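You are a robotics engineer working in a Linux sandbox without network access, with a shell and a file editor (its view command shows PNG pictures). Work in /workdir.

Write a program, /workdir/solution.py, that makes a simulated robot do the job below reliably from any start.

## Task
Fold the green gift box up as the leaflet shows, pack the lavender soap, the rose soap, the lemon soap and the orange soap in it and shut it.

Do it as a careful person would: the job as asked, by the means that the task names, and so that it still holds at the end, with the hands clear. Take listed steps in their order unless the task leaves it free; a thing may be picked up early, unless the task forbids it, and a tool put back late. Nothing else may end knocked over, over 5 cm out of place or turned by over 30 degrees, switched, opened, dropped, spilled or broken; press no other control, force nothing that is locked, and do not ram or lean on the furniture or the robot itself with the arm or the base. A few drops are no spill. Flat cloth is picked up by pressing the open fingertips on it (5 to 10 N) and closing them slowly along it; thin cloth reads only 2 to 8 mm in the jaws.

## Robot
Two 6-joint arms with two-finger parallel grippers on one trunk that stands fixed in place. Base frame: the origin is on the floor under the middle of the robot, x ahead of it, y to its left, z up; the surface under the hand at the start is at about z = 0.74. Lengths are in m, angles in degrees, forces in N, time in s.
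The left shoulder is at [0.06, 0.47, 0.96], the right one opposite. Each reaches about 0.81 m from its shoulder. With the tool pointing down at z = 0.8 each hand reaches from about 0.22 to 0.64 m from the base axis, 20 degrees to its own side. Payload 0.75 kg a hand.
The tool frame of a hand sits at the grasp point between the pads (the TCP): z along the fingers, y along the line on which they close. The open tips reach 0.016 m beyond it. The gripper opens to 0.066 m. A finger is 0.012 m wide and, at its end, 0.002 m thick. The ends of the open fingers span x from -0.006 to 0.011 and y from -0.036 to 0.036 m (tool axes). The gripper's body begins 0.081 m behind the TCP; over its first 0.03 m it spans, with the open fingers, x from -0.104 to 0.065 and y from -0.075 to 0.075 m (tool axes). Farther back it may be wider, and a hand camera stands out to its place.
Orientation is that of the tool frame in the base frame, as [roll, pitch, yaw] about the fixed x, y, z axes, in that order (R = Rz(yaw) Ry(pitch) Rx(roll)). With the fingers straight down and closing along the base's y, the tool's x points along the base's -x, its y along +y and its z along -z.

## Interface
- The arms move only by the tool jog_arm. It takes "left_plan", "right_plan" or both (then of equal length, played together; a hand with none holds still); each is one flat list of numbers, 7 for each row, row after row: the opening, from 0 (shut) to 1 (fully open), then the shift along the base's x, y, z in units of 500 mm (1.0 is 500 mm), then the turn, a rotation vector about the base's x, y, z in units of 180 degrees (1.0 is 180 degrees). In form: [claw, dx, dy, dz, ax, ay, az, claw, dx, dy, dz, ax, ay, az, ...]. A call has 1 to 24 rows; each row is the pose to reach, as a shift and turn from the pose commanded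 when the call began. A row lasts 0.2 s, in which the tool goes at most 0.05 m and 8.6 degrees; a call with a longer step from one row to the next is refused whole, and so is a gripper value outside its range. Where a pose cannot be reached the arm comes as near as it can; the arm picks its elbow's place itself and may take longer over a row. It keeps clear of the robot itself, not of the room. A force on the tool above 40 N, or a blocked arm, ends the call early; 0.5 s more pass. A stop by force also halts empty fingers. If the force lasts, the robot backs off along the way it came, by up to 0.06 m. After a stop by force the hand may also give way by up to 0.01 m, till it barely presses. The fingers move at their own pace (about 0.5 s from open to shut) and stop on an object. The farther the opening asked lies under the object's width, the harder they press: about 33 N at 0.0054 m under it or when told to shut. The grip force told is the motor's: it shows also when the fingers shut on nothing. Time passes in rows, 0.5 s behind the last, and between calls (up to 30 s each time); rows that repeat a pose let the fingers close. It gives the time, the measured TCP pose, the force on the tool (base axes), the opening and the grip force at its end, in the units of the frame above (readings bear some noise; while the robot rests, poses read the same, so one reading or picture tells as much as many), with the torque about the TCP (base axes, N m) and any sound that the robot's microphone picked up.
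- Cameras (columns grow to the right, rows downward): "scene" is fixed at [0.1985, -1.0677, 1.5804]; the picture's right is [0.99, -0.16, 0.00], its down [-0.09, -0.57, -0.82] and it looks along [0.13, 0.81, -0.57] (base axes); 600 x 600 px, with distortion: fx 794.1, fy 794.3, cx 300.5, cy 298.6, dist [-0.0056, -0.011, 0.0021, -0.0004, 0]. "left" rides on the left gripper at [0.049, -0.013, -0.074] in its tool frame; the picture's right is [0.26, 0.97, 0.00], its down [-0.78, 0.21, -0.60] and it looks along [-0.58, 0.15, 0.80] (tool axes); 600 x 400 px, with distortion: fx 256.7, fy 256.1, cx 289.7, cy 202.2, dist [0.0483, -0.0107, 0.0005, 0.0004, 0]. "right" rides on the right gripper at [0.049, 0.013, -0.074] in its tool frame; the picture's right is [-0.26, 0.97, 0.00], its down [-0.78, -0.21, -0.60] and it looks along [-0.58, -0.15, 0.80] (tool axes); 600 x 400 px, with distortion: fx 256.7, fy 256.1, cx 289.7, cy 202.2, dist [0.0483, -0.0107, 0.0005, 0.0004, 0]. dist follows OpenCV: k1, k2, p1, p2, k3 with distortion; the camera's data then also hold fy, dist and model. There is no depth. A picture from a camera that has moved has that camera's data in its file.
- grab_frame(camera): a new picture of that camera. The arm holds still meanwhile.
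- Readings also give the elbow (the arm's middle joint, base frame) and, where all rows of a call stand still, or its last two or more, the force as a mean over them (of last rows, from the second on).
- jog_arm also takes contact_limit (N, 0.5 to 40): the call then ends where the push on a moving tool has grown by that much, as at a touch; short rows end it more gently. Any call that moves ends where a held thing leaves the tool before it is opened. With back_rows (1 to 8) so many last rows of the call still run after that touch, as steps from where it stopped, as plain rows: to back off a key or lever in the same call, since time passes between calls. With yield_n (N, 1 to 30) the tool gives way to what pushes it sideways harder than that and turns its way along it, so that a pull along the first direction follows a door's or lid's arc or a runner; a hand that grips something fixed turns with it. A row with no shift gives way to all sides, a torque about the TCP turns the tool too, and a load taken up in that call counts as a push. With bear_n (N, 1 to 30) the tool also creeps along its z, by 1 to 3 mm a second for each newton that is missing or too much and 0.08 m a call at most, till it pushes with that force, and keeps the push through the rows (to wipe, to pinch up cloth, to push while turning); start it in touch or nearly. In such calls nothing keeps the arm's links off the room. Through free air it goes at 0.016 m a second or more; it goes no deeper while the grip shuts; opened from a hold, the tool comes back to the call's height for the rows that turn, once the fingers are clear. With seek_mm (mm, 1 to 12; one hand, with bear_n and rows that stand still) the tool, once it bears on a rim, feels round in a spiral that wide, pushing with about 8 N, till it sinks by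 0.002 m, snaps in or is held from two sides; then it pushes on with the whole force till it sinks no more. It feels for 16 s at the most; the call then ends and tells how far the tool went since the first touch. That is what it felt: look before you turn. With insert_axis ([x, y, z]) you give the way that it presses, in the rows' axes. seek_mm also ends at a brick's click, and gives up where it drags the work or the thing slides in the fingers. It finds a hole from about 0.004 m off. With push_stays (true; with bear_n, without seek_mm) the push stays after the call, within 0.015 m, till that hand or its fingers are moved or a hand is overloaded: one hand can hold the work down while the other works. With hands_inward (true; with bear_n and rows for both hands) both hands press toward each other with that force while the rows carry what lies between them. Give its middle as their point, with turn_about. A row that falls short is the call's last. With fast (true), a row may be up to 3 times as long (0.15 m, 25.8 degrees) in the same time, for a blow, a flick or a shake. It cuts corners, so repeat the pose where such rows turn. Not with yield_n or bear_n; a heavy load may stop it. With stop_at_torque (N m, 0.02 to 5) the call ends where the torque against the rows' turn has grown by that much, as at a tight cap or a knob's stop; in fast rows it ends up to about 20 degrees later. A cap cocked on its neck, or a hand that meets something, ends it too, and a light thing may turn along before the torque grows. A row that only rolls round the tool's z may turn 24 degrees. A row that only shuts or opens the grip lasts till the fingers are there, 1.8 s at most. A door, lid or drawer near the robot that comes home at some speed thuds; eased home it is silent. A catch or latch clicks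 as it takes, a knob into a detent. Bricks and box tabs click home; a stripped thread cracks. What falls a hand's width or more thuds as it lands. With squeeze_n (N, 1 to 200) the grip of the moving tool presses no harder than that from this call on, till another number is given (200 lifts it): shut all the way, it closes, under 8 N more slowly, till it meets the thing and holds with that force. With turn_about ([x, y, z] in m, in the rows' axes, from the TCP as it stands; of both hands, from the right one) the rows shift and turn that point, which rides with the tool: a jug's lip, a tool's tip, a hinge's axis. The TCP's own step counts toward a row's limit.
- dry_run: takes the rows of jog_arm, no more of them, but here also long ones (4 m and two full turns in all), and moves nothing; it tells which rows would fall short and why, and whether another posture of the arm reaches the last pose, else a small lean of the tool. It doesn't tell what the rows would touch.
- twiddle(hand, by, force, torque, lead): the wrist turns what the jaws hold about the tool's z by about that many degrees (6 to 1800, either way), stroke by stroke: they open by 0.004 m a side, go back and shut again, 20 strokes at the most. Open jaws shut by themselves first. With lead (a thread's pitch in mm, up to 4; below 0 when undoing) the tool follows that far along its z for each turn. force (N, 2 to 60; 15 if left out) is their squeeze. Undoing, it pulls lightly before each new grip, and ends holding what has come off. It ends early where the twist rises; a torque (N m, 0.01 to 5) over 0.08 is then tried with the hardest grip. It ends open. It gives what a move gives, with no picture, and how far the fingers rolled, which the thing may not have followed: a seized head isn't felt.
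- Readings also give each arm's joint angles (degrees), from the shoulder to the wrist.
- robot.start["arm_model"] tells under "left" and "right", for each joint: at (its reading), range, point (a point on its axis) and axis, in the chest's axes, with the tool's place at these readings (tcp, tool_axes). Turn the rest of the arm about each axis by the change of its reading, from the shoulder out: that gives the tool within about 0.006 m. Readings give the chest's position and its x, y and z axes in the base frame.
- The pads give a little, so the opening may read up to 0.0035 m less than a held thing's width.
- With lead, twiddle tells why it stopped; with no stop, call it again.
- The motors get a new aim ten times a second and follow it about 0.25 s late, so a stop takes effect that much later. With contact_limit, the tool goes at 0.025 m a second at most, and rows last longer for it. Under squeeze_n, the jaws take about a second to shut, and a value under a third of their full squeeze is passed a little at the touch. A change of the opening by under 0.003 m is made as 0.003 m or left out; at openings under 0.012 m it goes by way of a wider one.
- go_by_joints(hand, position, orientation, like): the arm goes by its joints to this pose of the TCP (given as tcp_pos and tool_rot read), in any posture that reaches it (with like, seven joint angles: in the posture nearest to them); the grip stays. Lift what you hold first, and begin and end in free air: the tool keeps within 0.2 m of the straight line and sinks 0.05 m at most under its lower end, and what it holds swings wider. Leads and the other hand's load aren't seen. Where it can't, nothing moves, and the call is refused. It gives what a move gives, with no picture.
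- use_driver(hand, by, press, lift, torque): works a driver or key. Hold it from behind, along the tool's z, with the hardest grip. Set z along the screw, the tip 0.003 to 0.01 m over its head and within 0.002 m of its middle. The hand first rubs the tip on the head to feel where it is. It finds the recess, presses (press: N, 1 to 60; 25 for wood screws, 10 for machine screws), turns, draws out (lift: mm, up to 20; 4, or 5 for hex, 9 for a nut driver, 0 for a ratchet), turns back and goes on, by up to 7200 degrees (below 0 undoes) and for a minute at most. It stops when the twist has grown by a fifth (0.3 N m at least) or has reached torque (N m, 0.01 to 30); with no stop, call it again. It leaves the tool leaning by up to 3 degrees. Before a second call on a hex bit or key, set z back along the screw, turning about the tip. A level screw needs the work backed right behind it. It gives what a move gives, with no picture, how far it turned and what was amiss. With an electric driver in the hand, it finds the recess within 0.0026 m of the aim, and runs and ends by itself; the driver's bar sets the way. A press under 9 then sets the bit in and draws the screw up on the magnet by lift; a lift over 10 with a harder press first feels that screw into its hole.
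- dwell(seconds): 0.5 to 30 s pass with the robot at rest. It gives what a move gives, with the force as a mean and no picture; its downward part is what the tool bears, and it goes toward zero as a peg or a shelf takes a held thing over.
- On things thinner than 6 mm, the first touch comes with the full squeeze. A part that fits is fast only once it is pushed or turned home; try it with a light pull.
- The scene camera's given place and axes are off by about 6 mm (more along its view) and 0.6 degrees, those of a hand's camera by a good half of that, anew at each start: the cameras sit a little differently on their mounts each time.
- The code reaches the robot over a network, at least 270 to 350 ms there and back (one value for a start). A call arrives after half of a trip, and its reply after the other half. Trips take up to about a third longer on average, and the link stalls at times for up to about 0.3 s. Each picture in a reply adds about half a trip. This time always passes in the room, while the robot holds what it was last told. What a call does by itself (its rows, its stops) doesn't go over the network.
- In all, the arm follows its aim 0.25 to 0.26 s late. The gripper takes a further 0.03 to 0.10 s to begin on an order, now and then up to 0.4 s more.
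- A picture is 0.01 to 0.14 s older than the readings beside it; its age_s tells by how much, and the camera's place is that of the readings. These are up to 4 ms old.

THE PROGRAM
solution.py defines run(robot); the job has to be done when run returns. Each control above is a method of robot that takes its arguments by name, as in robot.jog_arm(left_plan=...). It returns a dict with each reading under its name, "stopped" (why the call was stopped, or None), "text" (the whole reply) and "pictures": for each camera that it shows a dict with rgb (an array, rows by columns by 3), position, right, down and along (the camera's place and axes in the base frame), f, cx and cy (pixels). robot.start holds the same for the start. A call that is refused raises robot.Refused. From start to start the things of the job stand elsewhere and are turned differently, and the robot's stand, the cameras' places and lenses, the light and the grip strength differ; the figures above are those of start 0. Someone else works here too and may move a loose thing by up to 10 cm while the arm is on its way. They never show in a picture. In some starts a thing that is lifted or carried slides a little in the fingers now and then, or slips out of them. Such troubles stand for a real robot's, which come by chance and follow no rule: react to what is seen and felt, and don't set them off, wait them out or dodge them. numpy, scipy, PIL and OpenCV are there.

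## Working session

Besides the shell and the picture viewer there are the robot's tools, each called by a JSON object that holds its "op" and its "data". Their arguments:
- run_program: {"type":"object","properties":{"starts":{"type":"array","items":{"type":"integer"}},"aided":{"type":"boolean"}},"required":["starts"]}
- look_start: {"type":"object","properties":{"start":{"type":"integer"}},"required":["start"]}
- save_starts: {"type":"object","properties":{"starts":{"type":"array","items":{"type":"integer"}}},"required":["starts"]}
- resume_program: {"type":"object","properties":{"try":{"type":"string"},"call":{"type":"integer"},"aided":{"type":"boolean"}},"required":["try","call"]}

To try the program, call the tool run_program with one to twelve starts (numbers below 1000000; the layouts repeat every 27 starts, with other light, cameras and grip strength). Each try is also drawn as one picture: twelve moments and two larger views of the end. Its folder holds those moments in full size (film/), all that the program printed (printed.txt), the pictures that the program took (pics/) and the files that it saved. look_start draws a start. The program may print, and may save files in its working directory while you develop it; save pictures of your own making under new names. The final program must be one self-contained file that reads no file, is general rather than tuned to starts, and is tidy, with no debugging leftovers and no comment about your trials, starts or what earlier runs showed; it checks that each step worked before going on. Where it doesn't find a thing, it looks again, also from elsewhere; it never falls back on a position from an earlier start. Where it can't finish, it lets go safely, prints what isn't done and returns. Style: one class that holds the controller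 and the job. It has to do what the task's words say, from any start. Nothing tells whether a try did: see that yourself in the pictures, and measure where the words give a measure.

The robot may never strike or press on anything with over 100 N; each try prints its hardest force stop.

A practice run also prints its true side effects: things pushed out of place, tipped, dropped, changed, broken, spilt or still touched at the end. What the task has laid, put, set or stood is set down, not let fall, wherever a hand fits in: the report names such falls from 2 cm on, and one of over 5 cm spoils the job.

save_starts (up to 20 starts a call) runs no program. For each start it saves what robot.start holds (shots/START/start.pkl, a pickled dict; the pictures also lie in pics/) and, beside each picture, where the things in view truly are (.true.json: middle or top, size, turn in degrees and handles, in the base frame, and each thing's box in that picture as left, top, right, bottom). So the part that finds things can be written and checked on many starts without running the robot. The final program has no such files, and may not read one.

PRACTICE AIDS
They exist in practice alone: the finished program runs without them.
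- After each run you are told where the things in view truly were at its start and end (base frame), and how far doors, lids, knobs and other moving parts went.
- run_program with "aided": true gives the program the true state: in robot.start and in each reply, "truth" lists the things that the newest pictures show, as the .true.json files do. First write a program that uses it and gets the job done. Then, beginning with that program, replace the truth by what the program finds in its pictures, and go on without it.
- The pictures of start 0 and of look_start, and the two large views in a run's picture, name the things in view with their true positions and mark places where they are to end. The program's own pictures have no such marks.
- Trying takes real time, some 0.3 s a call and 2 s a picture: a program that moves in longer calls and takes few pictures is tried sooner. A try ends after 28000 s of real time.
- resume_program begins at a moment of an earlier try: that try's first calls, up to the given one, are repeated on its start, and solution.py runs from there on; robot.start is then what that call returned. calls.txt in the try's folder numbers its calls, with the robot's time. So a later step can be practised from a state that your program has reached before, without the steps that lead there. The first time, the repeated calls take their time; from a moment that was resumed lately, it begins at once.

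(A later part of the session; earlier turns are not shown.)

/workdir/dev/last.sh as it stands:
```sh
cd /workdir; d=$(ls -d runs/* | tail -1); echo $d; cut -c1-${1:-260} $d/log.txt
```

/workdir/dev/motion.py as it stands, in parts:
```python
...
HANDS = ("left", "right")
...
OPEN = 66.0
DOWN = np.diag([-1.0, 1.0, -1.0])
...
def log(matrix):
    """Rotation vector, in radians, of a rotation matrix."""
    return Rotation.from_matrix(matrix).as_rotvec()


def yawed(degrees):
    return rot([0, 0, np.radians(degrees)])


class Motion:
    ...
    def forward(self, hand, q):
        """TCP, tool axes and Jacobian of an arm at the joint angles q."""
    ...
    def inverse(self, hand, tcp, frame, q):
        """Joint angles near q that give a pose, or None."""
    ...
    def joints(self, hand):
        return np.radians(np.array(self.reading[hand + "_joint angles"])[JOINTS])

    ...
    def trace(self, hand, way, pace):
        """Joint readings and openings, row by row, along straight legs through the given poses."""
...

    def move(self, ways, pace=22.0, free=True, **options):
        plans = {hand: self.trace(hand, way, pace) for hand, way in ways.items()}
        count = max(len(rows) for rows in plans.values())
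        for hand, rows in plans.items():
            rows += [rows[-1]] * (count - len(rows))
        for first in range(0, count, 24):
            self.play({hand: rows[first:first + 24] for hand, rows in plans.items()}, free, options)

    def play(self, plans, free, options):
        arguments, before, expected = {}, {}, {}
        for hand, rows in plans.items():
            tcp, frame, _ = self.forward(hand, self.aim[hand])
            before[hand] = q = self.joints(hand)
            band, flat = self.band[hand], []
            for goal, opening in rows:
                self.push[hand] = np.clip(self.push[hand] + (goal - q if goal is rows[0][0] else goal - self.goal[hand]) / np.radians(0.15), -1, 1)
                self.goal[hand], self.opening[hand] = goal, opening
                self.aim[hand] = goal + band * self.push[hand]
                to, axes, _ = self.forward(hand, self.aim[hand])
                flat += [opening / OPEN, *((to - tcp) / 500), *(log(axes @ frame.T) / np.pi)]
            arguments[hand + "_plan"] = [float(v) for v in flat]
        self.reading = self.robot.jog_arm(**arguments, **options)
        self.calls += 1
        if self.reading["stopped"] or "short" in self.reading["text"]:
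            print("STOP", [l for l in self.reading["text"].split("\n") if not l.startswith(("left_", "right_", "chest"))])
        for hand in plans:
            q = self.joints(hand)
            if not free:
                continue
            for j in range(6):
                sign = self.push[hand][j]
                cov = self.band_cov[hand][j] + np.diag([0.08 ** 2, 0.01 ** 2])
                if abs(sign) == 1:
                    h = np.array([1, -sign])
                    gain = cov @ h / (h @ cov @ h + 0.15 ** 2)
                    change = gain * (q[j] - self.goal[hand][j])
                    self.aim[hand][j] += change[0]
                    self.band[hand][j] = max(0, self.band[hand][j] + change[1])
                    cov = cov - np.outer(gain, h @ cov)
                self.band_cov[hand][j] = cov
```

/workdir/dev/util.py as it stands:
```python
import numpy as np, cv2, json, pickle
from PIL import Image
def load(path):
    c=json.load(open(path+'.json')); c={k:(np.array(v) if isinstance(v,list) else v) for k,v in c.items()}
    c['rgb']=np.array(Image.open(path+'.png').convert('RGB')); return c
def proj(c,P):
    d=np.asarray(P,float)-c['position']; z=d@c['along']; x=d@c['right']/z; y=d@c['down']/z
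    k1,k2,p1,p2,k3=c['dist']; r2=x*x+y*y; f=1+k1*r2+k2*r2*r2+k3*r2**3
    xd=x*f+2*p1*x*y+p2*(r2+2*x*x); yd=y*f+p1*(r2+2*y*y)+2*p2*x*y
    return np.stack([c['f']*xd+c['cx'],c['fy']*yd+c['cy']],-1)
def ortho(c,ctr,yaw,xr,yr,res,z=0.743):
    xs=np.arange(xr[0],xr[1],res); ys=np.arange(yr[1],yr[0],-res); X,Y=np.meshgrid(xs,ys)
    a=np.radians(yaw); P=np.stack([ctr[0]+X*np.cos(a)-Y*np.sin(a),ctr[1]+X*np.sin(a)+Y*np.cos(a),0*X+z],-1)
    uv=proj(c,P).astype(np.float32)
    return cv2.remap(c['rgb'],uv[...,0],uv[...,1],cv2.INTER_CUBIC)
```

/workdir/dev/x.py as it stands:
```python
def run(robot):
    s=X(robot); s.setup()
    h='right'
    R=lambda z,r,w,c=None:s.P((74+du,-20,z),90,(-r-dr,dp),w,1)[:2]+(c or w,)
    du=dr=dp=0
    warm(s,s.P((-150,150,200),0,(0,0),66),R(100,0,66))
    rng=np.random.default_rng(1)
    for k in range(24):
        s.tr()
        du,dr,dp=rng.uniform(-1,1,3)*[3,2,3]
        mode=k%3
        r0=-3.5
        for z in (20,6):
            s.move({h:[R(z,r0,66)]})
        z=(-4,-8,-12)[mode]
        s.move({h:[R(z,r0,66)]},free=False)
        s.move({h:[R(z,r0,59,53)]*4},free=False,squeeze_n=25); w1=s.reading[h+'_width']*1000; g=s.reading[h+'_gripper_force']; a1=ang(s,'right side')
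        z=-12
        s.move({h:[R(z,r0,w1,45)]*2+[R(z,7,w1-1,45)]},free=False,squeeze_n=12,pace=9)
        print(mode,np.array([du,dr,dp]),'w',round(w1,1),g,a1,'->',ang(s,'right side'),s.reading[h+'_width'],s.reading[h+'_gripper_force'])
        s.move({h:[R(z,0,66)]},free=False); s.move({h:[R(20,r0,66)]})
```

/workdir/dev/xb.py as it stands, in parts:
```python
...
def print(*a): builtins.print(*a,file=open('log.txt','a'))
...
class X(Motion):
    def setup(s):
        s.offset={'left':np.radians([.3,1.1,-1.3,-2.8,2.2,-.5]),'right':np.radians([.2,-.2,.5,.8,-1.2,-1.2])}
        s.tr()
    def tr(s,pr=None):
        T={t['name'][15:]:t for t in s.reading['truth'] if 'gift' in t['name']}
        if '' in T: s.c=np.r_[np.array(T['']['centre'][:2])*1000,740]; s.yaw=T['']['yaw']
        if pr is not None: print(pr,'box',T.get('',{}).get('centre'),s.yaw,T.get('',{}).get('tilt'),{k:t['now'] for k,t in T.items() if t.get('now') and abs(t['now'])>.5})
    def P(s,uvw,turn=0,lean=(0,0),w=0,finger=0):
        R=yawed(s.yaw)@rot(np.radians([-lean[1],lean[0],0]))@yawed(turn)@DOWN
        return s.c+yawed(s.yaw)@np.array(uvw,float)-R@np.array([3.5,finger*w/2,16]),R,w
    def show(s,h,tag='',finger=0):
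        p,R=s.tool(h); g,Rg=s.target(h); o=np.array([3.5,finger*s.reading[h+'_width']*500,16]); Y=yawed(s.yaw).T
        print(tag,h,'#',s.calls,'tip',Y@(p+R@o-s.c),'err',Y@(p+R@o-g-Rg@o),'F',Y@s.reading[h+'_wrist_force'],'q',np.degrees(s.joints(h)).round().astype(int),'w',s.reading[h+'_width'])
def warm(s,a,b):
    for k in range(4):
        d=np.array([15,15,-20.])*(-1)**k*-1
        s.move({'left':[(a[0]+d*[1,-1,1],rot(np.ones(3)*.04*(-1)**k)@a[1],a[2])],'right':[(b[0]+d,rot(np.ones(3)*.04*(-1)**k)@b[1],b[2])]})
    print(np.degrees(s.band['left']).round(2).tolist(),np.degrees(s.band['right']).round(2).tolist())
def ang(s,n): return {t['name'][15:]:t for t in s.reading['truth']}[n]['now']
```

```bash
cd /workdir
cat >> dev/xb.py <<'EOF'
_play=Motion.play
def play(s,plans,free,options):
    _play(s,plans,free,options)
    with open('k.txt','a') as f:
        for h in HANDS: f.write(json.dumps(dict(h=h,free=free,aim=s.aim[h].tolist(),goal=s.goal[h].tolist(),q=s.joints(h).tolist(),F=list(s.reading[h+'_wrist_force']),T=list(s.reading[h+'_ft_torque']),J=s.forward(h,s.joints(h))[2].tolist(),push=s.push[h].tolist()))+'\n')
Motion.play=play
EOF
python3 - <<'EOF'
s=open('runs/013_start7/solution.py').read()
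s=s[s.index('def run(robot):\n    s=X'):]
i=s.index("    B=lambda b,r=30")
s=s[:i]+'''    B=lambda b,r=30:R(86.5+r*np.cos(np.radians(b)),1.5+r*np.sin(np.radians(b)),10)
    back=lambda a:(s.move({'right':[B(b) for b in range(a,59,-15)]+[R(135,15,10)]},free=False),s.tr('back'))
    for n in (0,0,0,1,2,6,0):
        s.move({'right':[B(b) for b in range(60,196,15)]},free=False); s.tr('in')
        for k in range(n): s.reading=robot.dwell(seconds=30)
        s.tr(f'held {n}')
        back(195)
    for k in range(4): s.reading=robot.dwell(seconds=30)
    s.tr('free')
'''
open('dev/x.py','w').write(s)
EOF
cat dev/motion.py dev/xb.py dev/x.py > solution.py
```

```text
(no output)
```

{"op": "run_program", "data": {"starts": [7], "aided": true}}

```text
start 7: the program ran to its end; ended at 473 s after 46 calls; force stops 0; side effects: wr gift is still touched; wr gift right side is still touched; picture: runs/018_start7/film.png
truly, at the start (base frame, m): green gift box middle [0.328, 0.01, 0.741], turned -23.0 degrees; lavender soap middle [0.302, -0.336, 0.749], turned -40.0 degrees; green gift box inside top [0.329, 0.012, 0.743], turned -23.0 degrees; rose soap middle [0.541, -0.19, 0.749], turned -144.0 degrees; lemon soap middle [0.372, -0.245, 0.749], turned -47.0 degrees; orange soap middle [0.435, -0.343, 0.749], turned -50.0 degrees; green gift box left side middle [0.227, 0.054, 0.741], turned to 0.0 degrees (shut 90.0, open 0.0); green gift box front wall middle [0.288, -0.082, 0.741], turned to -0.0 degrees (shut 90.0, open 0.0); green gift box wall top middle [0.278, -0.108, 0.741], turned to -0.0 degrees (shut 90.0, open 0.0); green gift box back wall middle [0.368, 0.103, 0.741], turned to -0.0 degrees (shut 90.0, open 0.0); green gift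 box inner wall middle [0.267, -0.132, 0.741], turned to 0.0 degrees (shut 90.0, open 0.0); green gift box right side middle [0.43, -0.034, 0.741], turned to 0.0 degrees (shut 90.0, open 0.0); green gift box left back ear middle [0.267, 0.146, 0.741], turned to 0.0 degrees (shut 90.0, open 0.0); green gift box right front ear middle [0.389, -0.128, 0.741], turned to -0.0 degrees (shut 90.0, open 0.0); green gift box right back ear middle [0.47, 0.058, 0.741], turned to 0.0 degrees (shut 90.0, open 0.0); green gift box lid middle [0.406, 0.19, 0.741], turned to 0.0 degrees (shut 90.0, open 0.0)
truly, at the end (base frame, m): green gift box middle [0.337, 0.003, 0.741], turned -24.0 degrees; lavender soap middle [0.302, -0.336, 0.749], turned -40.0 degrees; green gift box inside top [0.337, 0.004, 0.743], turned -24.0 degrees; rose soap middle [0.541, -0.19, 0.749], turned -144.0 degrees; lemon soap middle [0.372, -0.245, 0.749], turned -47.0 degrees; orange soap middle [0.435, -0.343, 0.749], turned -50.0 degrees; green gift box right side middle [0.438, -0.042, 0.744], turned to 7.1 degrees (shut 90.0, open 0.0); green gift box left side middle [0.235, 0.047, 0.742], turned to 0.0 degrees (shut 90.0, open 0.0); green gift box right front ear middle [0.397, -0.135, 0.744], turned to -0.0 degrees (shut 90.0, open 0.0); green gift box back wall middle [0.377, 0.095, 0.741], turned to 0.0 degrees (shut 90.0, open 0.0); green gift box front wall middle [0.296, -0.09, 0.742], turned to 0.0 degrees (shut 90.0, open 0.0); green gift box right back ear middle [0.478, 0.05, 0.744], turned to 0.0 degrees (shut 90.0, open 0.0); green gift box left back ear middle [0.276, 0.139, 0.742], turned to 0.1 degrees (shut 90.0, open 0.0); green gift box left front ear middle [0.194, -0.047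, 0.742], turned to -0.0 degrees (shut 90.0, open 0.0); green gift box wall top middle [0.285, -0.115, 0.742], turned to -0.0 degrees (shut 90.0, open 0.0); green gift box inner wall middle [0.274, -0.139, 0.742], turned to -0.0 degrees (shut 90.0, open 0.0)
truly, parts that move: green gift box left side turns from 90 (shut) to 0 (open) degrees: 0 at the start, 0 to 0 on the way, 0 at the end; green gift box front wall turns from 90 (shut) to 0 (open) degrees: -0 at the start, -0 to 0.1 on the way, 0 at the end; green gift box wall top turns from 90 (shut) to 0 (open) degrees: -0 at the start, -0 to -0 on the way, -0 at the end; green gift box back wall turns from 90 (shut) to 0 (open) degrees: -0 at the start, -0 to -0 on the way, 0 at the end; green gift box inner wall turns from 90 (shut) to 0 (open) degrees: 0 at the start, 0 to 0 on the way, -0 at the end; green gift box right side turns from 90 (shut) to 0 (open) degrees: 0 at the start, 0 to 29.3 on the way, 7.1 at the end; green gift box left back ear turns from 90 (shut) to 0 (open) degrees: 0 at the start, 0 to 0.1 on the way, 0.1 at the end; green gift box right front ear turns from 90 (shut) to 0 (open) degrees: -0 at the start, -0 to -0 on the way, -0 at the end
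```

```bash
cd /workdir; dev/last.sh 130 | tail -n 23 | sed 's/box .*{/{/' | cut -c1-40; cat > dev/k.py <<'EOF'
import json,sys,glob,numpy as np
np.set_printoptions(precision=3,suppress=True,linewidth=200)
D=[json.loads(l) for l in open(sorted(glob.glob('runs/*/k.txt'))[-1])]
for h in ('left','right'):
    d=[x for x in D if x['h']==h][4:]
    tau=np.array([(np.array(x['J'])/np.array([1000,1000,1000,1,1,1])[:,None]).T@np.r_[x['F'],x['T']] for x in d]); e=np.degrees([np.array(x['q'])-x['aim'] for x in d])
    for j in range(6):
        A=np.c_[e[:,j],np.ones(len(e))]; c=np.linalg.lstsq(A,tau[:,j],rcond=None)[0]
        print(h,j,'k Nm/deg',c,'res',np.std(tau[:,j]-A@c).round(3),'e sd',e[:,j].std().round(2),'tau range',tau[:,j].min().round(2),tau[:,j].max().round(2))
EOF
python3 dev/k.py
```

```text
    {'right side': 29.3}
in {'right side': 9.7}
held 0 {'right side': 9.7}
back {'right side': 9.7}
in {'right side': 9.7}
held 0 {'right side': 9.7}
back {'right side': 9.7}
in {'right side': 9.5}
held 0 {'right side': 9.5}
back {'right side': 9.5}
in {'right side': 9.5}
held 1 {'right side': 9.5}
back {'right side': 9.5}
in {'right side': 9.5}
held 2 {'right side': 9.5}
back {'right side': 9.5}
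in {'right side': 9.5}
held 6 {'right side': 9.5}
back {'right side': 9.5}
in {'right side': 8.4}
held 0 {'right side': 8.4}
back {'right side': 8.4}
free {'right side': 7.1}
left 0 k Nm/deg [ 2.777 -0.22 ] res 0.386 e sd 0.38 tau range -0.59 2.85
left 1 k Nm/deg [4.869 4.148] res 1.333 e sd 0.28 tau range -11.16 -0.21
left 2 k Nm/deg [ 4.313 -1.263] res 0.493 e sd 0.38 tau range -4.67 2.09
left 3 k Nm/deg [ 0.187 -0.078] res 0.153 e sd 0.41 tau range -0.1 0.49
left 4 k Nm/deg [1.738 0.543] res 0.581 e sd 0.28 tau range -0.98 2.04
left 5 k Nm/deg [0.043 0.085] res 0.091 e sd 0.45 tau range -0.12 0.23
right 0 k Nm/deg [ 3.007 -0.051] res 0.549 e sd 0.92 tau range -6.84 0.82
right 1 k Nm/deg [1.444 1.384] res 3.551 e sd 1.11 tau range -9.74 2.27
right 2 k Nm/deg [ 3.37  -2.114] res 2.235 e sd 0.54 tau range -4.15 4.2
right 3 k Nm/deg [1.133 0.142] res 0.255 e sd 1.0 tau range -2.85 0.2
right 4 k Nm/deg [-0.272  1.359] res 1.804 e sd 0.7 tau range -3.4 3.53
right 5 k Nm/deg [ 0.225 -0.011] res 0.072 e sd 0.48 tau range -0.03 0.38
```

```bash
cd /workdir; cat > dev/k.py <<'EOF'
import json,sys,glob,numpy as np
np.set_printoptions(precision=2,suppress=True,linewidth=200)
D=[json.loads(l) for l in open(sorted(glob.glob('runs/*/k.txt'))[-1])]
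for h in ('left','right'):
    d=[x for x in D if x['h']==h]
    tau=np.array([(np.array(x['J'])/np.array([1000,1000,1000,1,1,1])[:,None]).T@np.r_[x['F'],x['T']] for x in d]); e=np.degrees([np.array(x['q'])-x['aim'] for x in d])
    ok=np.array([not x['free'] for x in d])[1:]
    dt,de=np.diff(tau,axis=0)[ok],np.diff(e,axis=0)[ok]
    for j in range(6):
        k=dt[:,j]@de[:,j]/(de[:,j]@de[:,j]); print(h,j,'k',k.round(2),'res',np.std(dt[:,j]-k*de[:,j]).round(3),'sd',dt[:,j].std().round(2))
    if h=='right':
        for x,t,ee in list(zip(d,tau,e))[:24]: print(int(x['free']),t,ee,np.array(x['push']))
EOF
python3 dev/k.py
```

```text
left 0 k 2.81 res 0.462 sd 0.68
left 1 k 4.09 res 1.108 sd 1.54
left 2 k 3.97 res 0.773 sd 1.22
left 3 k 0.02 res 0.088 sd 0.09
left 4 k 0.5 res 0.529 sd 0.54
left 5 k 0.06 res 0.051 sd 0.05
right 0 k 2.96 res 0.661 sd 1.68
right 1 k 3.75 res 5.804 sd 7.31
right 2 k 4.49 res 3.543 sd 4.88
right 3 k 1.0 res 0.375 sd 0.68
right 4 k -0.49 res 1.812 sd 1.9
right 5 k 0.3 res 0.089 sd 0.22
1 [ 0.58  1.83  3.82 -0.1   2.62  0.  ] [-0.21 -1.23  0.59 -0.22 -0.35  0.19] [ 1.  1. -1.  1.  1. -1.]
1 [ 0.26 -1.43 -0.78  0.14 -0.09 -0.03] [-0.17 -0.69 -0.99  0.09  0.38 -0.32] [ 1.  1. -1. -1.  1.  1.]
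1 [-0.34  0.56 -1.1  -0.09 -1.27  0.04] [ 0.15  1.52 -0.41 -0.38  0.55  0.24] [-1. -1.  1.  1. -1. -1.]
1 [-0.09  2.15  3.5  -0.04  3.3  -0.03] [-0.12 -1.86  1.42  0.27 -0.81 -0.37] [ 1.  1. -1. -1.  1.  1.]
1 [ 0.3   0.67  1.68  0.09  1.82 -0.01] [-0.12 -1.66  1.02  0.17 -0.71 -0.17] [ 1.  1. -1. -1.  1.  1.]
1 [ 0.58  0.67  1.46  0.2   1.52 -0.02] [-0.12 -1.66  1.02  0.17 -0.71 -0.17] [ 1.  1. -1. -1.  1.  1.]
0 [-0.1   0.22  1.12  0.    1.36  0.02] [-0.02 -1.56  0.92  0.17 -0.71 -0.17] [ 1.  1. -1. -1.  1.  1.]
1 [ 0.1  -0.73 -3.71  0.12 -3.26  0.02] [ 0.33  1.29 -0.06 -0.22  0.1   0.28] [-1. -1.  1.  1. -1. -1.]
1 [-0.01 -1.32 -1.18  0.02 -0.42 -0.  ] [ 0.17 -1.7   0.3  -0.2  -0.12  0.33] [-0.37  1.    1.    1.   -1.   -1.  ]
0 [-0.89 -0.29  2.43 -0.47  2.66  0.02] [-0.29 -1.72  0.55 -0.05  0.32 -0.21] [ 1.    1.   -0.78  1.   -1.    0.8 ]
0 [-3.26 -0.59 -3.9  -0.99 -3.4  -0.02] [-1.13  1.21 -0.28 -0.63 -0.11 -0.45] [ 1.   -1.    1.    0.49 -1.    1.  ]
0 [-6.84 -0.84 -4.11 -2.22 -3.38  0.05] [-2.32  0.92  0.05 -1.87 -0.2  -0.12] [ 1. -1.  1.  1. -1.  1.]
0 [-6.54  1.13  2.29 -2.67  1.31 -0.03] [-1.94 -2.27  1.65 -2.64 -1.38  0.58] [ 1.  1. -1.  1.  1. -1.]
0 [-6.75  1.48  2.58 -2.85  1.46 -0.02] [-2.02 -2.26  1.61 -2.41 -1.26  0.35] [ 1.  1. -1.  1.  1. -1.]
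0 [-5.63  1.48  2.94 -2.52  1.86  0.01] [-1.96 -1.84  1.03 -2.61 -0.88  0.6 ] [ 1.  1. -1.  1.  1. -1.]
0 [-6.6   1.17  2.62 -2.85  1.72  0.07] [-2.02 -2.    1.29 -2.48 -1.21  0.64] [ 1.  1. -1.  1.  1. -1.]
0 [-5.58  1.55  2.91 -2.59  1.9   0.07] [-1.91 -1.72  0.58 -2.51 -0.54  0.76] [ 1.  1. -1.  1.  1. -1.]
0 [-5.16  0.55  2.9  -2.55  2.46  0.09] [-1.93 -2.    0.8  -2.23 -0.56  0.58] [ 1.  1. -1.  1.  1. -1.]
0 [-5.97  0.    1.58 -2.76  1.38  0.08] [-1.87 -2.15  1.35 -2.42 -1.36  0.8 ] [ 1.  1. -1.  1.  1. -1.]
0 [-0.09 -8.02 -2.8   0.08  1.31  0.28] [-0.14 -2.78  0.36 -0.49  0.76  0.98] [ 0.31  1.    0.11  1.   -1.   -1.  ]
0 [ 0.65  1.32  3.62 -0.08  2.87 -0.03] [ 0.09 -2.02  1.49  0.03 -0.8   0.17] [-1.  1. -1. -1.  1. -1.]
0 [ 0.27 -8.96 -3.34  0.14  1.28  0.32] [-0.04 -2.98  0.86 -0.39  0.56  1.18] [ 0.31  1.    0.11  1.   -1.   -1.  ]
0 [0.7  2.07 4.02 0.04 2.9  0.05] [ 0.19 -1.92  1.59 -0.17 -0.9   0.37] [-1.  1. -1. -1.  1. -1.]
0 [-0.62 -8.8  -3.1  -0.15  1.42  0.31] [-0.14 -2.98  0.96 -0.49  0.56  0.98] [ 0.31  1.    0.11  1.   -1.   -1.  ]
```

```bash
cd /workdir; python3 - <<'EOF'
s=open('dev/x.py').read()
i=s.index("    if ang(s,'right side')<25"); j=s.index("    B=lambda b,r=30")
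s=s[:i]+'''    for way in (((140,-2),(122,-2),(115,4),(108,10),(100,14)),((140,0),(120,2),(108,8),(100,14),(90,20),(80,22))):
        s.move({'right':[R(120,50,20),R(150,30,20),R(145,8,20)],'left':[H(-58,0)]},free=True); s.tr('off')
        for u,z in way:
            s.move({'right':[R(u,z,20)]},free=False); s.show('right',(u,z),-1); s.tr('   ')
    if ang(s,'right side')<50: return
'''+s[j:]
open('dev/x.py','w').write(s)
EOF
cat dev/motion.py dev/xb.py dev/x.py > solution.py
```

```text
(no output)
```

{"op": "run_program", "data": {"starts": [7], "aided": true}}

```text
start 7: the program ran to its end; ended at 489 s after 59 calls; force stops 0; side effects: wr gift is still touched; picture: runs/019_start7/film.png
truly, at the start (base frame, m): green gift box middle [0.328, 0.01, 0.741], turned -23.0 degrees; lavender soap middle [0.302, -0.336, 0.749], turned -40.0 degrees; green gift box inside top [0.329, 0.012, 0.743], turned -23.0 degrees; rose soap middle [0.541, -0.19, 0.749], turned -144.0 degrees; lemon soap middle [0.372, -0.245, 0.749], turned -47.0 degrees; orange soap middle [0.435, -0.343, 0.749], turned -50.0 degrees; green gift box left side middle [0.227, 0.054, 0.741], turned to 0.0 degrees (shut 90.0, open 0.0); green gift box front wall middle [0.288, -0.082, 0.741], turned to -0.0 degrees (shut 90.0, open 0.0); green gift box wall top middle [0.278, -0.108, 0.741], turned to -0.0 degrees (shut 90.0, open 0.0); green gift box back wall middle [0.368, 0.103, 0.741], turned to -0.0 degrees (shut 90.0, open 0.0); green gift box inner wall middle [0.267, -0.132, 0.741], turned to 0.0 degrees (shut 90.0, open 0.0); green gift box right side middle [0.43, -0.034, 0.741], turned to 0.0 degrees (shut 90.0, open 0.0); green gift box left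 back ear middle [0.267, 0.146, 0.741], turned to 0.0 degrees (shut 90.0, open 0.0); green gift box right front ear middle [0.389, -0.128, 0.741], turned to -0.0 degrees (shut 90.0, open 0.0); green gift box right back ear middle [0.47, 0.058, 0.741], turned to 0.0 degrees (shut 90.0, open 0.0); green gift box lid middle [0.406, 0.19, 0.741], turned to 0.0 degrees (shut 90.0, open 0.0)
truly, at the end (base frame, m): green gift box middle [0.315, 0.003, 0.741], turned -35.0 degrees; lavender soap middle [0.302, -0.336, 0.749], turned -40.0 degrees; green gift box inside top [0.316, 0.004, 0.743], turned -35.0 degrees; rose soap middle [0.541, -0.19, 0.749], turned -144.0 degrees; lemon soap middle [0.372, -0.245, 0.749], turned -47.0 degrees; orange soap middle [0.435, -0.343, 0.749], turned -50.0 degrees; green gift box right side middle [0.399, -0.056, 0.759], turned to 45.6 degrees (shut 90.0, open 0.0); green gift box left side middle [0.224, 0.066, 0.742], turned to 1.1 degrees (shut 90.0, open 0.0); green gift box right back ear middle [0.457, 0.026, 0.759], turned to -0.0 degrees (shut 90.0, open 0.0); green gift box back wall middle [0.372, 0.086, 0.741], turned to 0.0 degrees (shut 90.0, open 0.0); green gift box front wall middle [0.257, -0.08, 0.742], turned to 0.1 degrees (shut 90.0, open 0.0); green gift box left back ear middle [0.281, 0.148, 0.742], turned to 0.1 degrees (shut 90.0, open 0.0); green gift box right front ear middle [0.34, -0.14, 0.759], turned to -0.0 degrees (shut 90.0, open 0.0); green gift box wall top middle [0.241, -0.102, 0.742], turned to -0.0 degrees (shut 90.0, open 0.0); green gift box inner wall middle [0.226, -0.124, 0.742], turned to -0.0 degrees (shut 90.0, open 0.0); green gift box right lid wing middle [0.511, 0.109, 0.742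], turned to 0.0 degrees (shut 90.0, open 0.0)
truly, parts that move: green gift box left side turns from 90 (shut) to 0 (open) degrees: 0 at the start, 0 to 1.4 on the way, 1.1 at the end; green gift box front wall turns from 90 (shut) to 0 (open) degrees: -0 at the start, -0 to 0.3 on the way, 0.1 at the end; green gift box wall top turns from 90 (shut) to 0 (open) degrees: -0 at the start, -0 to -0 on the way, -0 at the end; green gift box back wall turns from 90 (shut) to 0 (open) degrees: -0 at the start, -0 to 0.1 on the way, 0 at the end; green gift box inner wall turns from 90 (shut) to 0 (open) degrees: 0 at the start, 0 to 0 on the way, -0 at the end; green gift box right side turns from 90 (shut) to 0 (open) degrees: 0 at the start, 0 to 80.7 on the way, 45.6 at the end; green gift box left back ear turns from 90 (shut) to 0 (open) degrees: 0 at the start, 0 to 0.2 on the way, 0.1 at the end; green gift box right front ear turns from 90 (shut) to 0 (open) degrees: -0 at the start, -0 to -0 on the way, -0 at the end
```

```bash
cd /workdir; dev/last.sh 130 | tail -n +22 | sed 's/box .*{/{/; s/ q .*//' | cut -c1-90
```

```text
    {'right side': 5.7}
off {'right side': 5.7}
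(140, -2) right # 21 tip [142.2 -11.3   1. ] err [ 2.6 -1.3  2.9] F [ 7.8  7.5 11.8]
    {'right side': 5.7}
(122, -2) right # 22 tip [128.5  -9.    2.1] err [6.5 1.  4.1] F [10.7 17.8 -4.6]
    {'right side': 6.9}
(115, 4) right # 23 tip [126.7 -10.5   6.9] err [11.7 -0.5  2.9] F [13.5 16.7 -4.7]
    {'right side': 13.3}
(108, 10) right # 24 tip [125.1 -11.5  13.3] err [17.1 -1.5  3.3] F [14.8 17.1 -4.6]
    {'right side': 20.2}
(100, 14) right # 25 tip [122.3 -12.9  18.1] err [22.3 -2.9  4.1] F [16.  15.  -4.7]
    {'right side': 26.6}
off {'right side': 11.4, 'left side': 0.7}
(140, 0) right # 27 tip [140.   -9.5   1.4] err [0.  0.5 1.4] F [4.5 5.5 7. ]
    {'right side': 11.4, 'left side': 0.7}
(120, 2) right # 28 tip [122.9  -9.1   5.6] err [2.9 0.9 3.6] F [ 9.  16.3 -3.6]
    {'right side': 13.9, 'left side': 0.7}
(108, 8) right # 29 tip [120.6  -8.9  13.6] err [12.6  1.1  5.6] F [12.2 17.3 -4. ]
    {'right side': 23.6, 'left side': 0.7}
(100, 14) right # 30 tip [116.5 -10.2  20. ] err [16.5 -0.2  6. ] F [13.4 16.8 -3. ]
    {'right side': 32.7, 'left side': 0.7}
(90, 20) right # 31 tip [108.4 -10.   29.9] err [18.4 -0.   9.9] F [13.7 14.1 -1.4]
    {'right side': 47.2, 'left side': 0.7}
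(80, 22) right # 32 tip [95.  -9.8 29.3] err [15.   0.2  7.3] F [11.6 14.5 -1.9]
    {'right side': 62.6, 'left side': 0.7}
in {'right side': 80.7, 'left side': 0.7}
held 0 {'right side': 80.7, 'left side': 0.7}
back {'right side': 43.1, 'left side': 1.4}
in {'right side': 78.2, 'left side': 1.4}
held 0 {'right side': 78.2, 'left side': 1.4}
back {'right side': 44.7, 'left side': 1.3}
in {'right side': 77.1, 'left side': 1.3}
held 0 {'right side': 77.1, 'left side': 1.3}
back {'right side': 45.1, 'left side': 1.3}
in {'right side': 77.1, 'left side': 1.3}
held 1 {'right side': 77.4, 'left side': 1.3}
back {'right side': 45.2, 'left side': 1.3}
in {'right side': 77.7, 'left side': 1.3}
held 2 {'right side': 78.2, 'left side': 1.2}
back {'right side': 45.6, 'left side': 1.2}
in {'right side': 77.8, 'left side': 1.2}
held 6 {'right side': 78.3, 'left side': 1.2}
back {'right side': 45.7, 'left side': 1.2}
in {'right side': 78.0, 'left side': 1.2}
held 0 {'right side': 78.0, 'left side': 1.2}
back {'right side': 45.7, 'left side': 1.2}
free {'right side': 45.6, 'left side': 1.1}
```

```bash
cd /workdir
python3 - <<'EOF'
import sys; sys.path.insert(0,'dev')
from util import *
import glob
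im=Image.open(glob.glob('shots/7/pics/*scene.png')[0]); print(im.size)
c=load(glob.glob('shots/7/pics/*scene.png')[0][:-4])
o=ortho(c,(0,0),-90,(-0.36,0.18),(0.55,0.92),0.0005,0.74)
Image.fromarray(o).save('dev/v.png')
EOF
```

```text
(600, 600)
```

View /workdir/dev/v.png

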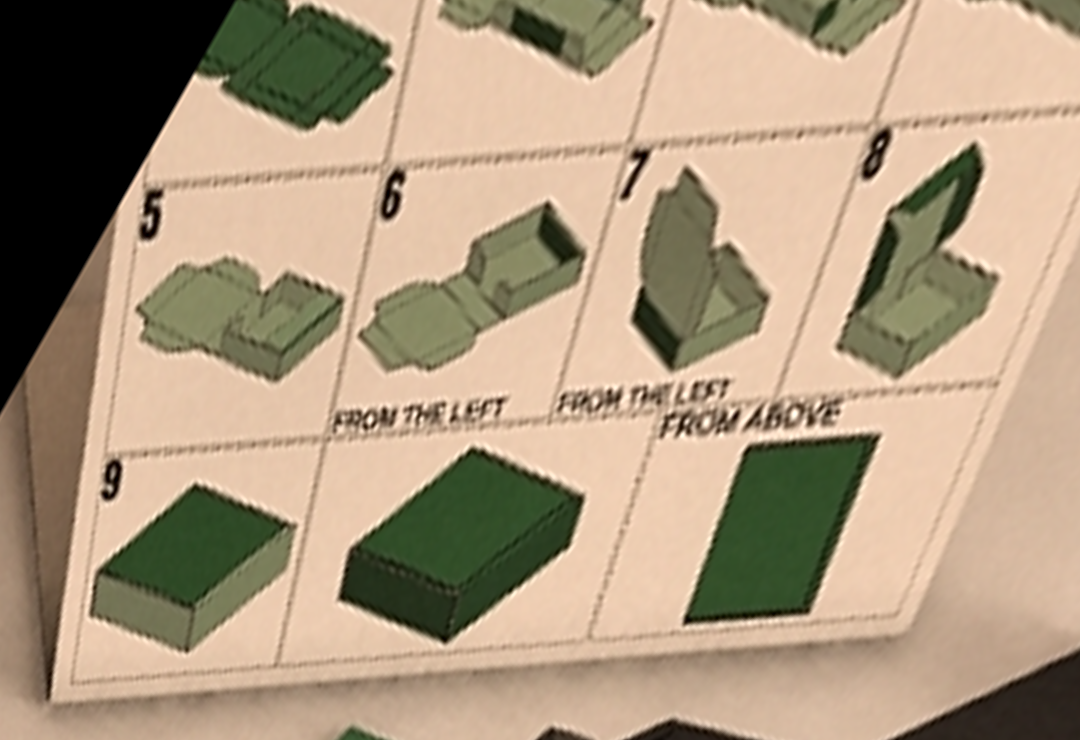

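```bash
cd /workdir; cat > dev/x.py <<'EOF'
def run(robot):
    s=X(robot); s.setup()
    h='right'
    R=lambda z,r,w,c=None:s.P((73+du,-20,z),90,(-r,dp),w,1)[:2]+(c or w,)
    du=dp=0
    warm(s,s.P((-150,150,200),0,(0,0),66),R(100,0,66))
    rng=np.random.default_rng(1)
    tq=lambda:(yawed(s.yaw).T@s.reading[h+'_ft_torque'])[1]
    g=lambda:(round(s.reading[h+'_width']*1000,1),round(s.reading[h+'_gripper_force']),ang(s,'right side'))
    for k in range(6):
        s.tr('')
        du,dp=rng.uniform(-1,1,2)*[2,2]
        r=0
        for z in (30,10):
            s.move({h:[R(z,r,66)]})
        t0=tq(); z=-11; o=[]
        s.move({h:[R(z,r,66)]},free=False); t1=tq()-t0
        while r>-6:
            r-=.6; s.move({h:[R(z,r,66)]},free=False); o.append((round(r,1),round(tq()-t0,2)))
            if (tq()-t0)/t1<(0.5,0,-.5)[k%3]: break
        print(du,dp,round(t1,2),o); s.show(h,'',1); s.show(h,'',-1)
        o=[]
        for w in (62,59,56):
            s.move({h:[R(z,r,w)]*2},free=False,squeeze_n=200); o.append(g())
            if o[-1][1]>=4: break
        for rr in (0,3,6,9):
            if rr in (3,9): w-=3
            s.move({h:[R(z,rr,w+1,w)]},free=False); o.append((rr,g()))
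        print(o)
        s.move({h:[R(z,0,66)]},free=False); s.move({h:[R(20,0,66)]},free=False)
EOF
cat dev/motion.py dev/xb.py dev/x.py > solution.py
```

```text
(no output)
```

{"op": "run_program", "data": {"starts": [7], "aided": true}}

```text
start 7: the program crashed; ended at 31 s after 23 calls; force stops 0; side effects: none; picture: runs/020_start7/film.png
truly, at the start (base frame, m): green gift box middle [0.328, 0.01, 0.741], turned -23.0 degrees; lavender soap middle [0.302, -0.336, 0.749], turned -40.0 degrees; green gift box inside top [0.329, 0.012, 0.743], turned -23.0 degrees; rose soap middle [0.541, -0.19, 0.749], turned -144.0 degrees; lemon soap middle [0.372, -0.245, 0.749], turned -47.0 degrees; orange soap middle [0.435, -0.343, 0.749], turned -50.0 degrees; green gift box left side middle [0.227, 0.054, 0.741], turned to 0.0 degrees (shut 90.0, open 0.0); green gift box front wall middle [0.288, -0.082, 0.741], turned to -0.0 degrees (shut 90.0, open 0.0); green gift box wall top middle [0.278, -0.108, 0.741], turned to -0.0 degrees (shut 90.0, open 0.0); green gift box back wall middle [0.368, 0.103, 0.741], turned to -0.0 degrees (shut 90.0, open 0.0); green gift box inner wall middle [0.267, -0.132, 0.741], turned to 0.0 degrees (shut 90.0, open 0.0); green gift box right side middle [0.43, -0.034, 0.741], turned to 0.0 degrees (shut 90.0, open 0.0); green gift box left back ear middle [0.267, 0.146, 0.741], turned to 0.0 degrees (shut 90.0, open 0.0); green gift box right front ear middle [0.389, -0.128, 0.741], turned to -0.0 degrees (shut 90.0, open 0.0); green gift box right back ear middle [0.47, 0.058, 0.741], turned to 0.0 degrees (shut 90.0, open 0.0); green gift box lid middle [0.406, 0.19, 0.741], turned to 0.0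 degrees (shut 90.0, open 0.0)
truly, at the end (base frame, m): green gift box middle [0.328, 0.013, 0.742], turned -23.0 degrees; lavender soap middle [0.302, -0.336, 0.749], turned -40.0 degrees; green gift box inside top [0.329, 0.015, 0.743], turned -23.0 degrees; rose soap middle [0.541, -0.19, 0.749], turned -144.0 degrees; lemon soap middle [0.372, -0.245, 0.749], turned -47.0 degrees; orange soap middle [0.435, -0.343, 0.749], turned -50.0 degrees; green gift box right side middle [0.43, -0.031, 0.742], turned to 0.1 degrees (shut 90.0, open 0.0); green gift box right front ear middle [0.389, -0.125, 0.742], turned to 0.0 degrees (shut 90.0, open 0.0); green gift box right back ear middle [0.47, 0.061, 0.742], turned to 0.0 degrees (shut 90.0, open 0.0); green gift box front wall middle [0.289, -0.08, 0.742], turned to 0.1 degrees (shut 90.0, open 0.0); green gift box back wall middle [0.368, 0.106, 0.742], turned to -0.0 degrees (shut 90.0, open 0.0); green gift box wall top middle [0.278, -0.105, 0.742], turned to -0.0 degrees (shut 90.0, open 0.0); green gift box inner wall middle [0.267, -0.129, 0.742], turned to -0.0 degrees (shut 90.0, open 0.0); green gift box left back ear middle [0.267, 0.149, 0.742], turned to 0.0 degrees (shut 90.0, open 0.0); green gift box left lid wing middle [0.315, 0.236, 0.742], turned to 0.0 degrees (shut 90.0, open 0.0); green gift box right lid wing middle [0.499, 0.156, 0.742], turned to 0.0 degrees (shut 90.0, open 0.0)
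truly, parts that move: green gift box left side turns from 90 (shut) to 0 (open) degrees: 0 at the start, 0 to 0 on the way, 0 at the end; green gift box front wall turns from 90 (shut) to 0 (open) degrees: -0 at the start, -0 to 0.1 on the way, 0.1 at the end; green gift box wall top turns from 90 (shut) to 0 (open) degrees: -0 at the start, -0 to -0 on the way, -0 at the end; green gift box back wall turns from 90 (shut) to 0 (open) degrees: -0 at the start, -0 to -0 on the way, -0 at the end; green gift box inner wall turns from 90 (shut) to 0 (open) degrees: 0 at the start, 0 to 0 on the way, -0 at the end; green gift box right side turns from 90 (shut) to 0 (open) degrees: 0 at the start, 0 to 0.1 on the way, 0.1 at the end; green gift box left back ear turns from 90 (shut) to 0 (open) degrees: 0 at the start, 0 to 0 on the way, 0 at the end; green gift box right front ear turns from 90 (shut) to 0 (open) degrees: -0 at the start, -0 to -0 on the way, 0 at the end
Traceback (most recent call last):
  File "solution.py", line 190, in run
    s.move({h:[R(z,r,66)]})
    ~~~~~~^^^^^^^^^^^^^^^^^
  File "solution.py", line 113, in move
    self.play({hand: rows[first:first + 24] for hand, rows in plans.items()}, free, options)
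    ~~~~~~~~~^^^^^^^^^^^^^^^^^^^^^^^^^^^^^^^^^^^^^^^^^^^^^^^^^^^^^^^^^^^^^^^^^^^^^^^^^^^^^^^
  File "solution.py", line 172, in play
    _play(s,plans,free,options)
    ~~~~~^^^^^^^^^^^^^^^^^^^^^^
  File "solution.py", line 128, in play
    self.reading = self.robot.jog_arm(**arguments, **options)
                   ~~~~~~~~~~~~~~~~~~^^^^^^^^^^^^^^^^^^^^^^^^
Refused: row 1 steps farther than a row can; nothing moved
```

```bash
cd /workdir; dev/last.sh 400 | sed 's/np.float64//g; s/ q .*//; s/[()]//g'
```

```text
runs/020_start7
[0.08, 0.99, 0.34, 0.19, 0.34, 0.11] [0.13, 1.45, 0.98, 0.04, 0.61, 0.25]
 box [0.328, 0.01, 0.741] -23.0 0 {}
0.047286498801026866 1.8018547853037412 0.54 [-0.6, 0.37, -1.2, 0.32, -1.8, 0.31, -2.4, 0.39, -3.0, 0.38, -3.6, -0.68]
 right # 13 tip [ 76.6 -14.2   4.3] err [ 3.1  5.8 15.3] F [ -3.9 -11.1  18.1]
 right # 13 tip [141.7 -14.7   0.8] err [ 3.1  5.4 15.9] F [ -3.9 -11.1  18.1]
[62.4, 1, 0.0, 60.8, 4, 0.0, 0, 59.0, 0, 0.0, 3, 55.6, 0, 0.0, 6, 55.2, 0, 0.0, 9, 51.4, 0, 0.0]
 box [0.328, 0.013, 0.742] -23.0 0 {}
```

```bash
cd /workdir; python3 - <<'EOF'
s=open('dev/motion.py').read()
i=s.index("    def move(self, ways"); 
s=s[:i]+'''    def move(self, ways, pace=22.0, free=True, **options):
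        plans = {hand: self.trace(hand, way, pace) for hand, way in ways.items()}
        count = max(len(rows) for rows in plans.values())
        steps = []
        last = {hand: (self.aim[hand], self.opening[hand]) for hand in plans}
        for k in range(count):
            step = {hand: self.lead(hand, *rows[min(k, len(rows) - 1)]) for hand, rows in plans.items()}
            parts = 1
            for hand in plans:
                (a, axes, _), (b, turned, _) = self.forward(hand, last[hand][0]), self.forward(hand, step[hand][0])
                parts = max(parts, np.linalg.norm(b - a) / 45, np.degrees(np.linalg.norm(log(turned @ axes.T))) / 7.5)
            parts = int(np.ceil(parts))
            for share in np.arange(1, parts + 1) / parts:
                steps.append({hand: [a + share * (b - a) for a, b in zip(last[hand], step[hand])] for hand in plans})
            last = step
        for first in range(0, len(steps), 24):
            self.play(steps[first:first + 24], options)
        for hand in plans:
            if free is True or free == hand:
                self.learn(hand)

    def lead(self, hand, goal, opening):
        """The aim that takes the joints to a goal against their friction."""
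        self.push[hand] = np.clip(self.push[hand] + (goal - self.goal[hand]) / np.radians(0.15), -1, 1)
        self.goal[hand], self.opening[hand] = goal, opening
        return goal + self.band[hand] * self.push[hand], opening

    def play(self, steps, options):
        arguments = {}
        for hand in steps[0]:
            tcp, frame, _ = self.forward(hand, self.aim[hand])
            flat = []
            for step in steps:
                self.aim[hand], opening = step[hand]
                to, axes, _ = self.forward(hand, self.aim[hand])
                flat += [min(max(opening / OPEN, 0), 1), *((to - tcp) / 500), *(log(axes @ frame.T) / np.pi)]
            arguments[hand + "_plan"] = [float(v) for v in flat]
        self.reading = self.robot.jog_arm(**arguments, **options)
        self.calls += 1
        if self.reading["stopped"] or "short" in self.reading["text"]:
            print("STOP", self.reading["stopped"], [l for l in self.reading["text"].split("\\n") if "short" in l])

    def learn(self, hand):
        q = self.joints(hand)
        for j, sign in enumerate(self.push[hand]):
            cov = self.band_cov[hand][j] + np.diag([0.08 ** 2, 0.01 ** 2])
            if abs(sign) == 1:
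                h = np.array([1, -sign])
                gain = cov @ h / (h @ cov @ h + 0.15 ** 2)
                change = gain * (q[j] - self.goal[hand][j])
                self.aim[hand][j] += change[0]
                self.band[hand][j] = max(0, self.band[hand][j] + change[1])
                cov = cov - np.outer(gain, h @ cov)
            self.band_cov[hand][j] = cov
'''
open('dev/motion.py','w').write(s)
s=open('dev/xb.py').read(); open('dev/xb.py','w').write(s[:s.index('_play=Motion')])
EOF
cat > dev/x.py <<'EOF'
def run(robot):
    s=X(robot); s.setup()
    h='right'
    R=lambda z,r,w,c=None:s.P((73+du,-20,z),90,(-r,dp),w,1)[:2]+(c or w,)
    du=dp=0
    for hh in HANDS:
        p,A=s.forward(hh,s.joints(hh))[:2]; p=p+[0,20*(hh=='left'),20]
        s.reading=robot.go_by_joints(hand=hh,position=(p/1000).tolist(),orientation=[180,0,180]); 
        s.aim[hh]=s.inverse(hh,p,DOWN,s.joints(hh)); s.goal[hh]=s.joints(hh); print(hh,np.degrees(s.joints(hh)-s.aim[hh]).round(2).tolist(),s.reading['text'][-300:])
    a0={hh:s.aim[hh].copy() for hh in HANDS}
    tot={hh:np.zeros(6) for hh in HANDS}; l=s.learn
    def learn(hh):
        a=s.aim[hh].copy(); l(hh); tot[hh]+=s.aim[hh]-a
    s.learn=learn
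    warm(s,s.P((-150,150,200),0,(0,0),66),R(100,0,66))
    print('aim corrections',[np.degrees(t).round(2).tolist() for t in tot.values()])
    rng=np.random.default_rng(1)
    tq=lambda:(yawed(s.yaw).T@s.reading[h+'_ft_torque'])[1]
    g=lambda:(round(s.reading[h+'_width']*1000,1),round(s.reading[h+'_gripper_force']),ang(s,'right side'))
    for k in range(8):
        s.tr('')
        du,dp=rng.uniform(-1,1,2)*[2,2]
        r=-5.5
        for z in (25,12):
            s.move({h:[R(z,r,66)]})
        t0=tq(); z=-11; o=[]
        s.move({h:[R(z,r,66)]},free=False); t1=tq()-t0
        while r<0:
            r+=.4; s.move({h:[R(z,r,66)]},free=False); o.append(round(tq()-t0,2))
            if tq()-t0>0.1: break
        print(np.array([du,dp,r]),round(t1,2),o)
        o=[]
        if k%2:
            for w in (62,59,56,53):
                s.move({h:[R(z,r,w+1,w)]*2},free=False,squeeze_n=200); o.append(g())
                if o[-1][1]>=5: break
            for rr in (0,3,6,9):
                if rr in (3,): w-=3
                s.move({h:[R(z,rr,w+1,w)]},free=False); o.append((rr,g()))
        else:
            s.move({h:[R(z,r,60,45)]*6},free=False,squeeze_n=7); o.append(g())
            for rr in (0,3,6,9):
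                s.move({h:[R(z,rr,59,45)]},free=False); o.append((rr,g()))
        print(o)
        s.move({h:[R(z,0,66)]},free=False); s.move({h:[R(20,0,66)]},free=False)
EOF
cat dev/motion.py dev/xb.py dev/x.py > solution.py
```

```text
(no output)
```

{"op": "run_program", "data": {"starts": [7], "aided": true}}

```text
start 7: the program ran to its end; ended at 206 s after 171 calls; force stops 1, the hardest at 40 N; side effects: none; picture: runs/021_start7/film.png
truly, at the start (base frame, m): green gift box middle [0.328, 0.01, 0.741], turned -23.0 degrees; lavender soap middle [0.302, -0.336, 0.749], turned -40.0 degrees; green gift box inside top [0.329, 0.012, 0.743], turned -23.0 degrees; rose soap middle [0.541, -0.19, 0.749], turned -144.0 degrees; lemon soap middle [0.372, -0.245, 0.749], turned -47.0 degrees; orange soap middle [0.435, -0.343, 0.749], turned -50.0 degrees; green gift box left side middle [0.227, 0.054, 0.741], turned to 0.0 degrees (shut 90.0, open 0.0); green gift box front wall middle [0.288, -0.082, 0.741], turned to -0.0 degrees (shut 90.0, open 0.0); green gift box wall top middle [0.278, -0.108, 0.741], turned to -0.0 degrees (shut 90.0, open 0.0); green gift box back wall middle [0.368, 0.103, 0.741], turned to -0.0 degrees (shut 90.0, open 0.0); green gift box inner wall middle [0.267, -0.132, 0.741], turned to 0.0 degrees (shut 90.0, open 0.0); green gift box right side middle [0.43, -0.034, 0.741], turned to 0.0 degrees (shut 90.0, open 0.0); green gift box left back ear middle [0.267, 0.146, 0.741], turned to 0.0 degrees (shut 90.0, open 0.0); green gift box right front ear middle [0.389, -0.128, 0.741], turned to -0.0 degrees (shut 90.0, open 0.0); green gift box right back ear middle [0.47, 0.058, 0.741], turned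 to 0.0 degrees (shut 90.0, open 0.0); green gift box lid middle [0.406, 0.19, 0.741], turned to 0.0 degrees (shut 90.0, open 0.0)
truly, at the end (base frame, m): green gift box middle [0.284, 0.037, 0.742], turned -30.0 degrees; lavender soap middle [0.302, -0.336, 0.749], turned -40.0 degrees; green gift box inside top [0.285, 0.039, 0.743], turned -30.0 degrees; rose soap middle [0.541, -0.19, 0.749], turned -144.0 degrees; lemon soap middle [0.372, -0.245, 0.749], turned -47.0 degrees; orange soap middle [0.435, -0.343, 0.749], turned -50.0 degrees; green gift box right side middle [0.379, -0.019, 0.742], turned to 0.4 degrees (shut 90.0, open 0.0); green gift box right front ear middle [0.327, -0.107, 0.742], turned to 0.0 degrees (shut 90.0, open 0.0); green gift box right back ear middle [0.43, 0.068, 0.742], turned to 0.0 degrees (shut 90.0, open 0.0); green gift box front wall middle [0.233, -0.049, 0.742], turned to 0.0 degrees (shut 90.0, open 0.0); green gift box back wall middle [0.335, 0.124, 0.742], turned to -0.0 degrees (shut 90.0, open 0.0); green gift box wall top middle [0.219, -0.073, 0.742], turned to -0.0 degrees (shut 90.0, open 0.0); green gift box inner wall middle [0.205, -0.096, 0.742], turned to 0.0 degrees (shut 90.0, open 0.0); green gift box left back ear middle [0.239, 0.18, 0.742], turned to 0.0 degrees (shut 90.0, open 0.0); green gift box left lid wing middle [0.298, 0.26, 0.742], turned to 0.0 degrees (shut 90.0, open 0.0); green gift box right lid wing middle [0.471, 0.158, 0.742], turned to 0.0 degrees (shut 90.0, open 0.0)
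truly, parts that move: green gift box left side turns from 90 (shut) to 0 (open) degrees: 0 at the start, 0 to 0 on the way, 0 at the end; green gift box front wall turns from 90 (shut) to 0 (open) degrees: -0 at the start, -0 to -0 on the way, 0 at the end; green gift box wall top turns from 90 (shut) to 0 (open) degrees: -0 at the start, -0 to -0 on the way, -0 at the end; green gift box back wall turns from 90 (shut) to 0 (open) degrees: -0 at the start, -0 to -0 on the way, -0 at the end; green gift box inner wall turns from 90 (shut) to 0 (open) degrees: 0 at the start, 0 to 0 on the way, 0 at the end; green gift box right side turns from 90 (shut) to 0 (open) degrees: 0 at the start, 0 to 0.8 on the way, 0.4 at the end; green gift box left back ear turns from 90 (shut) to 0 (open) degrees: 0 at the start, 0 to 0 on the way, 0 at the end; green gift box right front ear turns from 90 (shut) to 0 (open) degrees: -0 at the start, -0 to -0 on the way, 0 at the end
```

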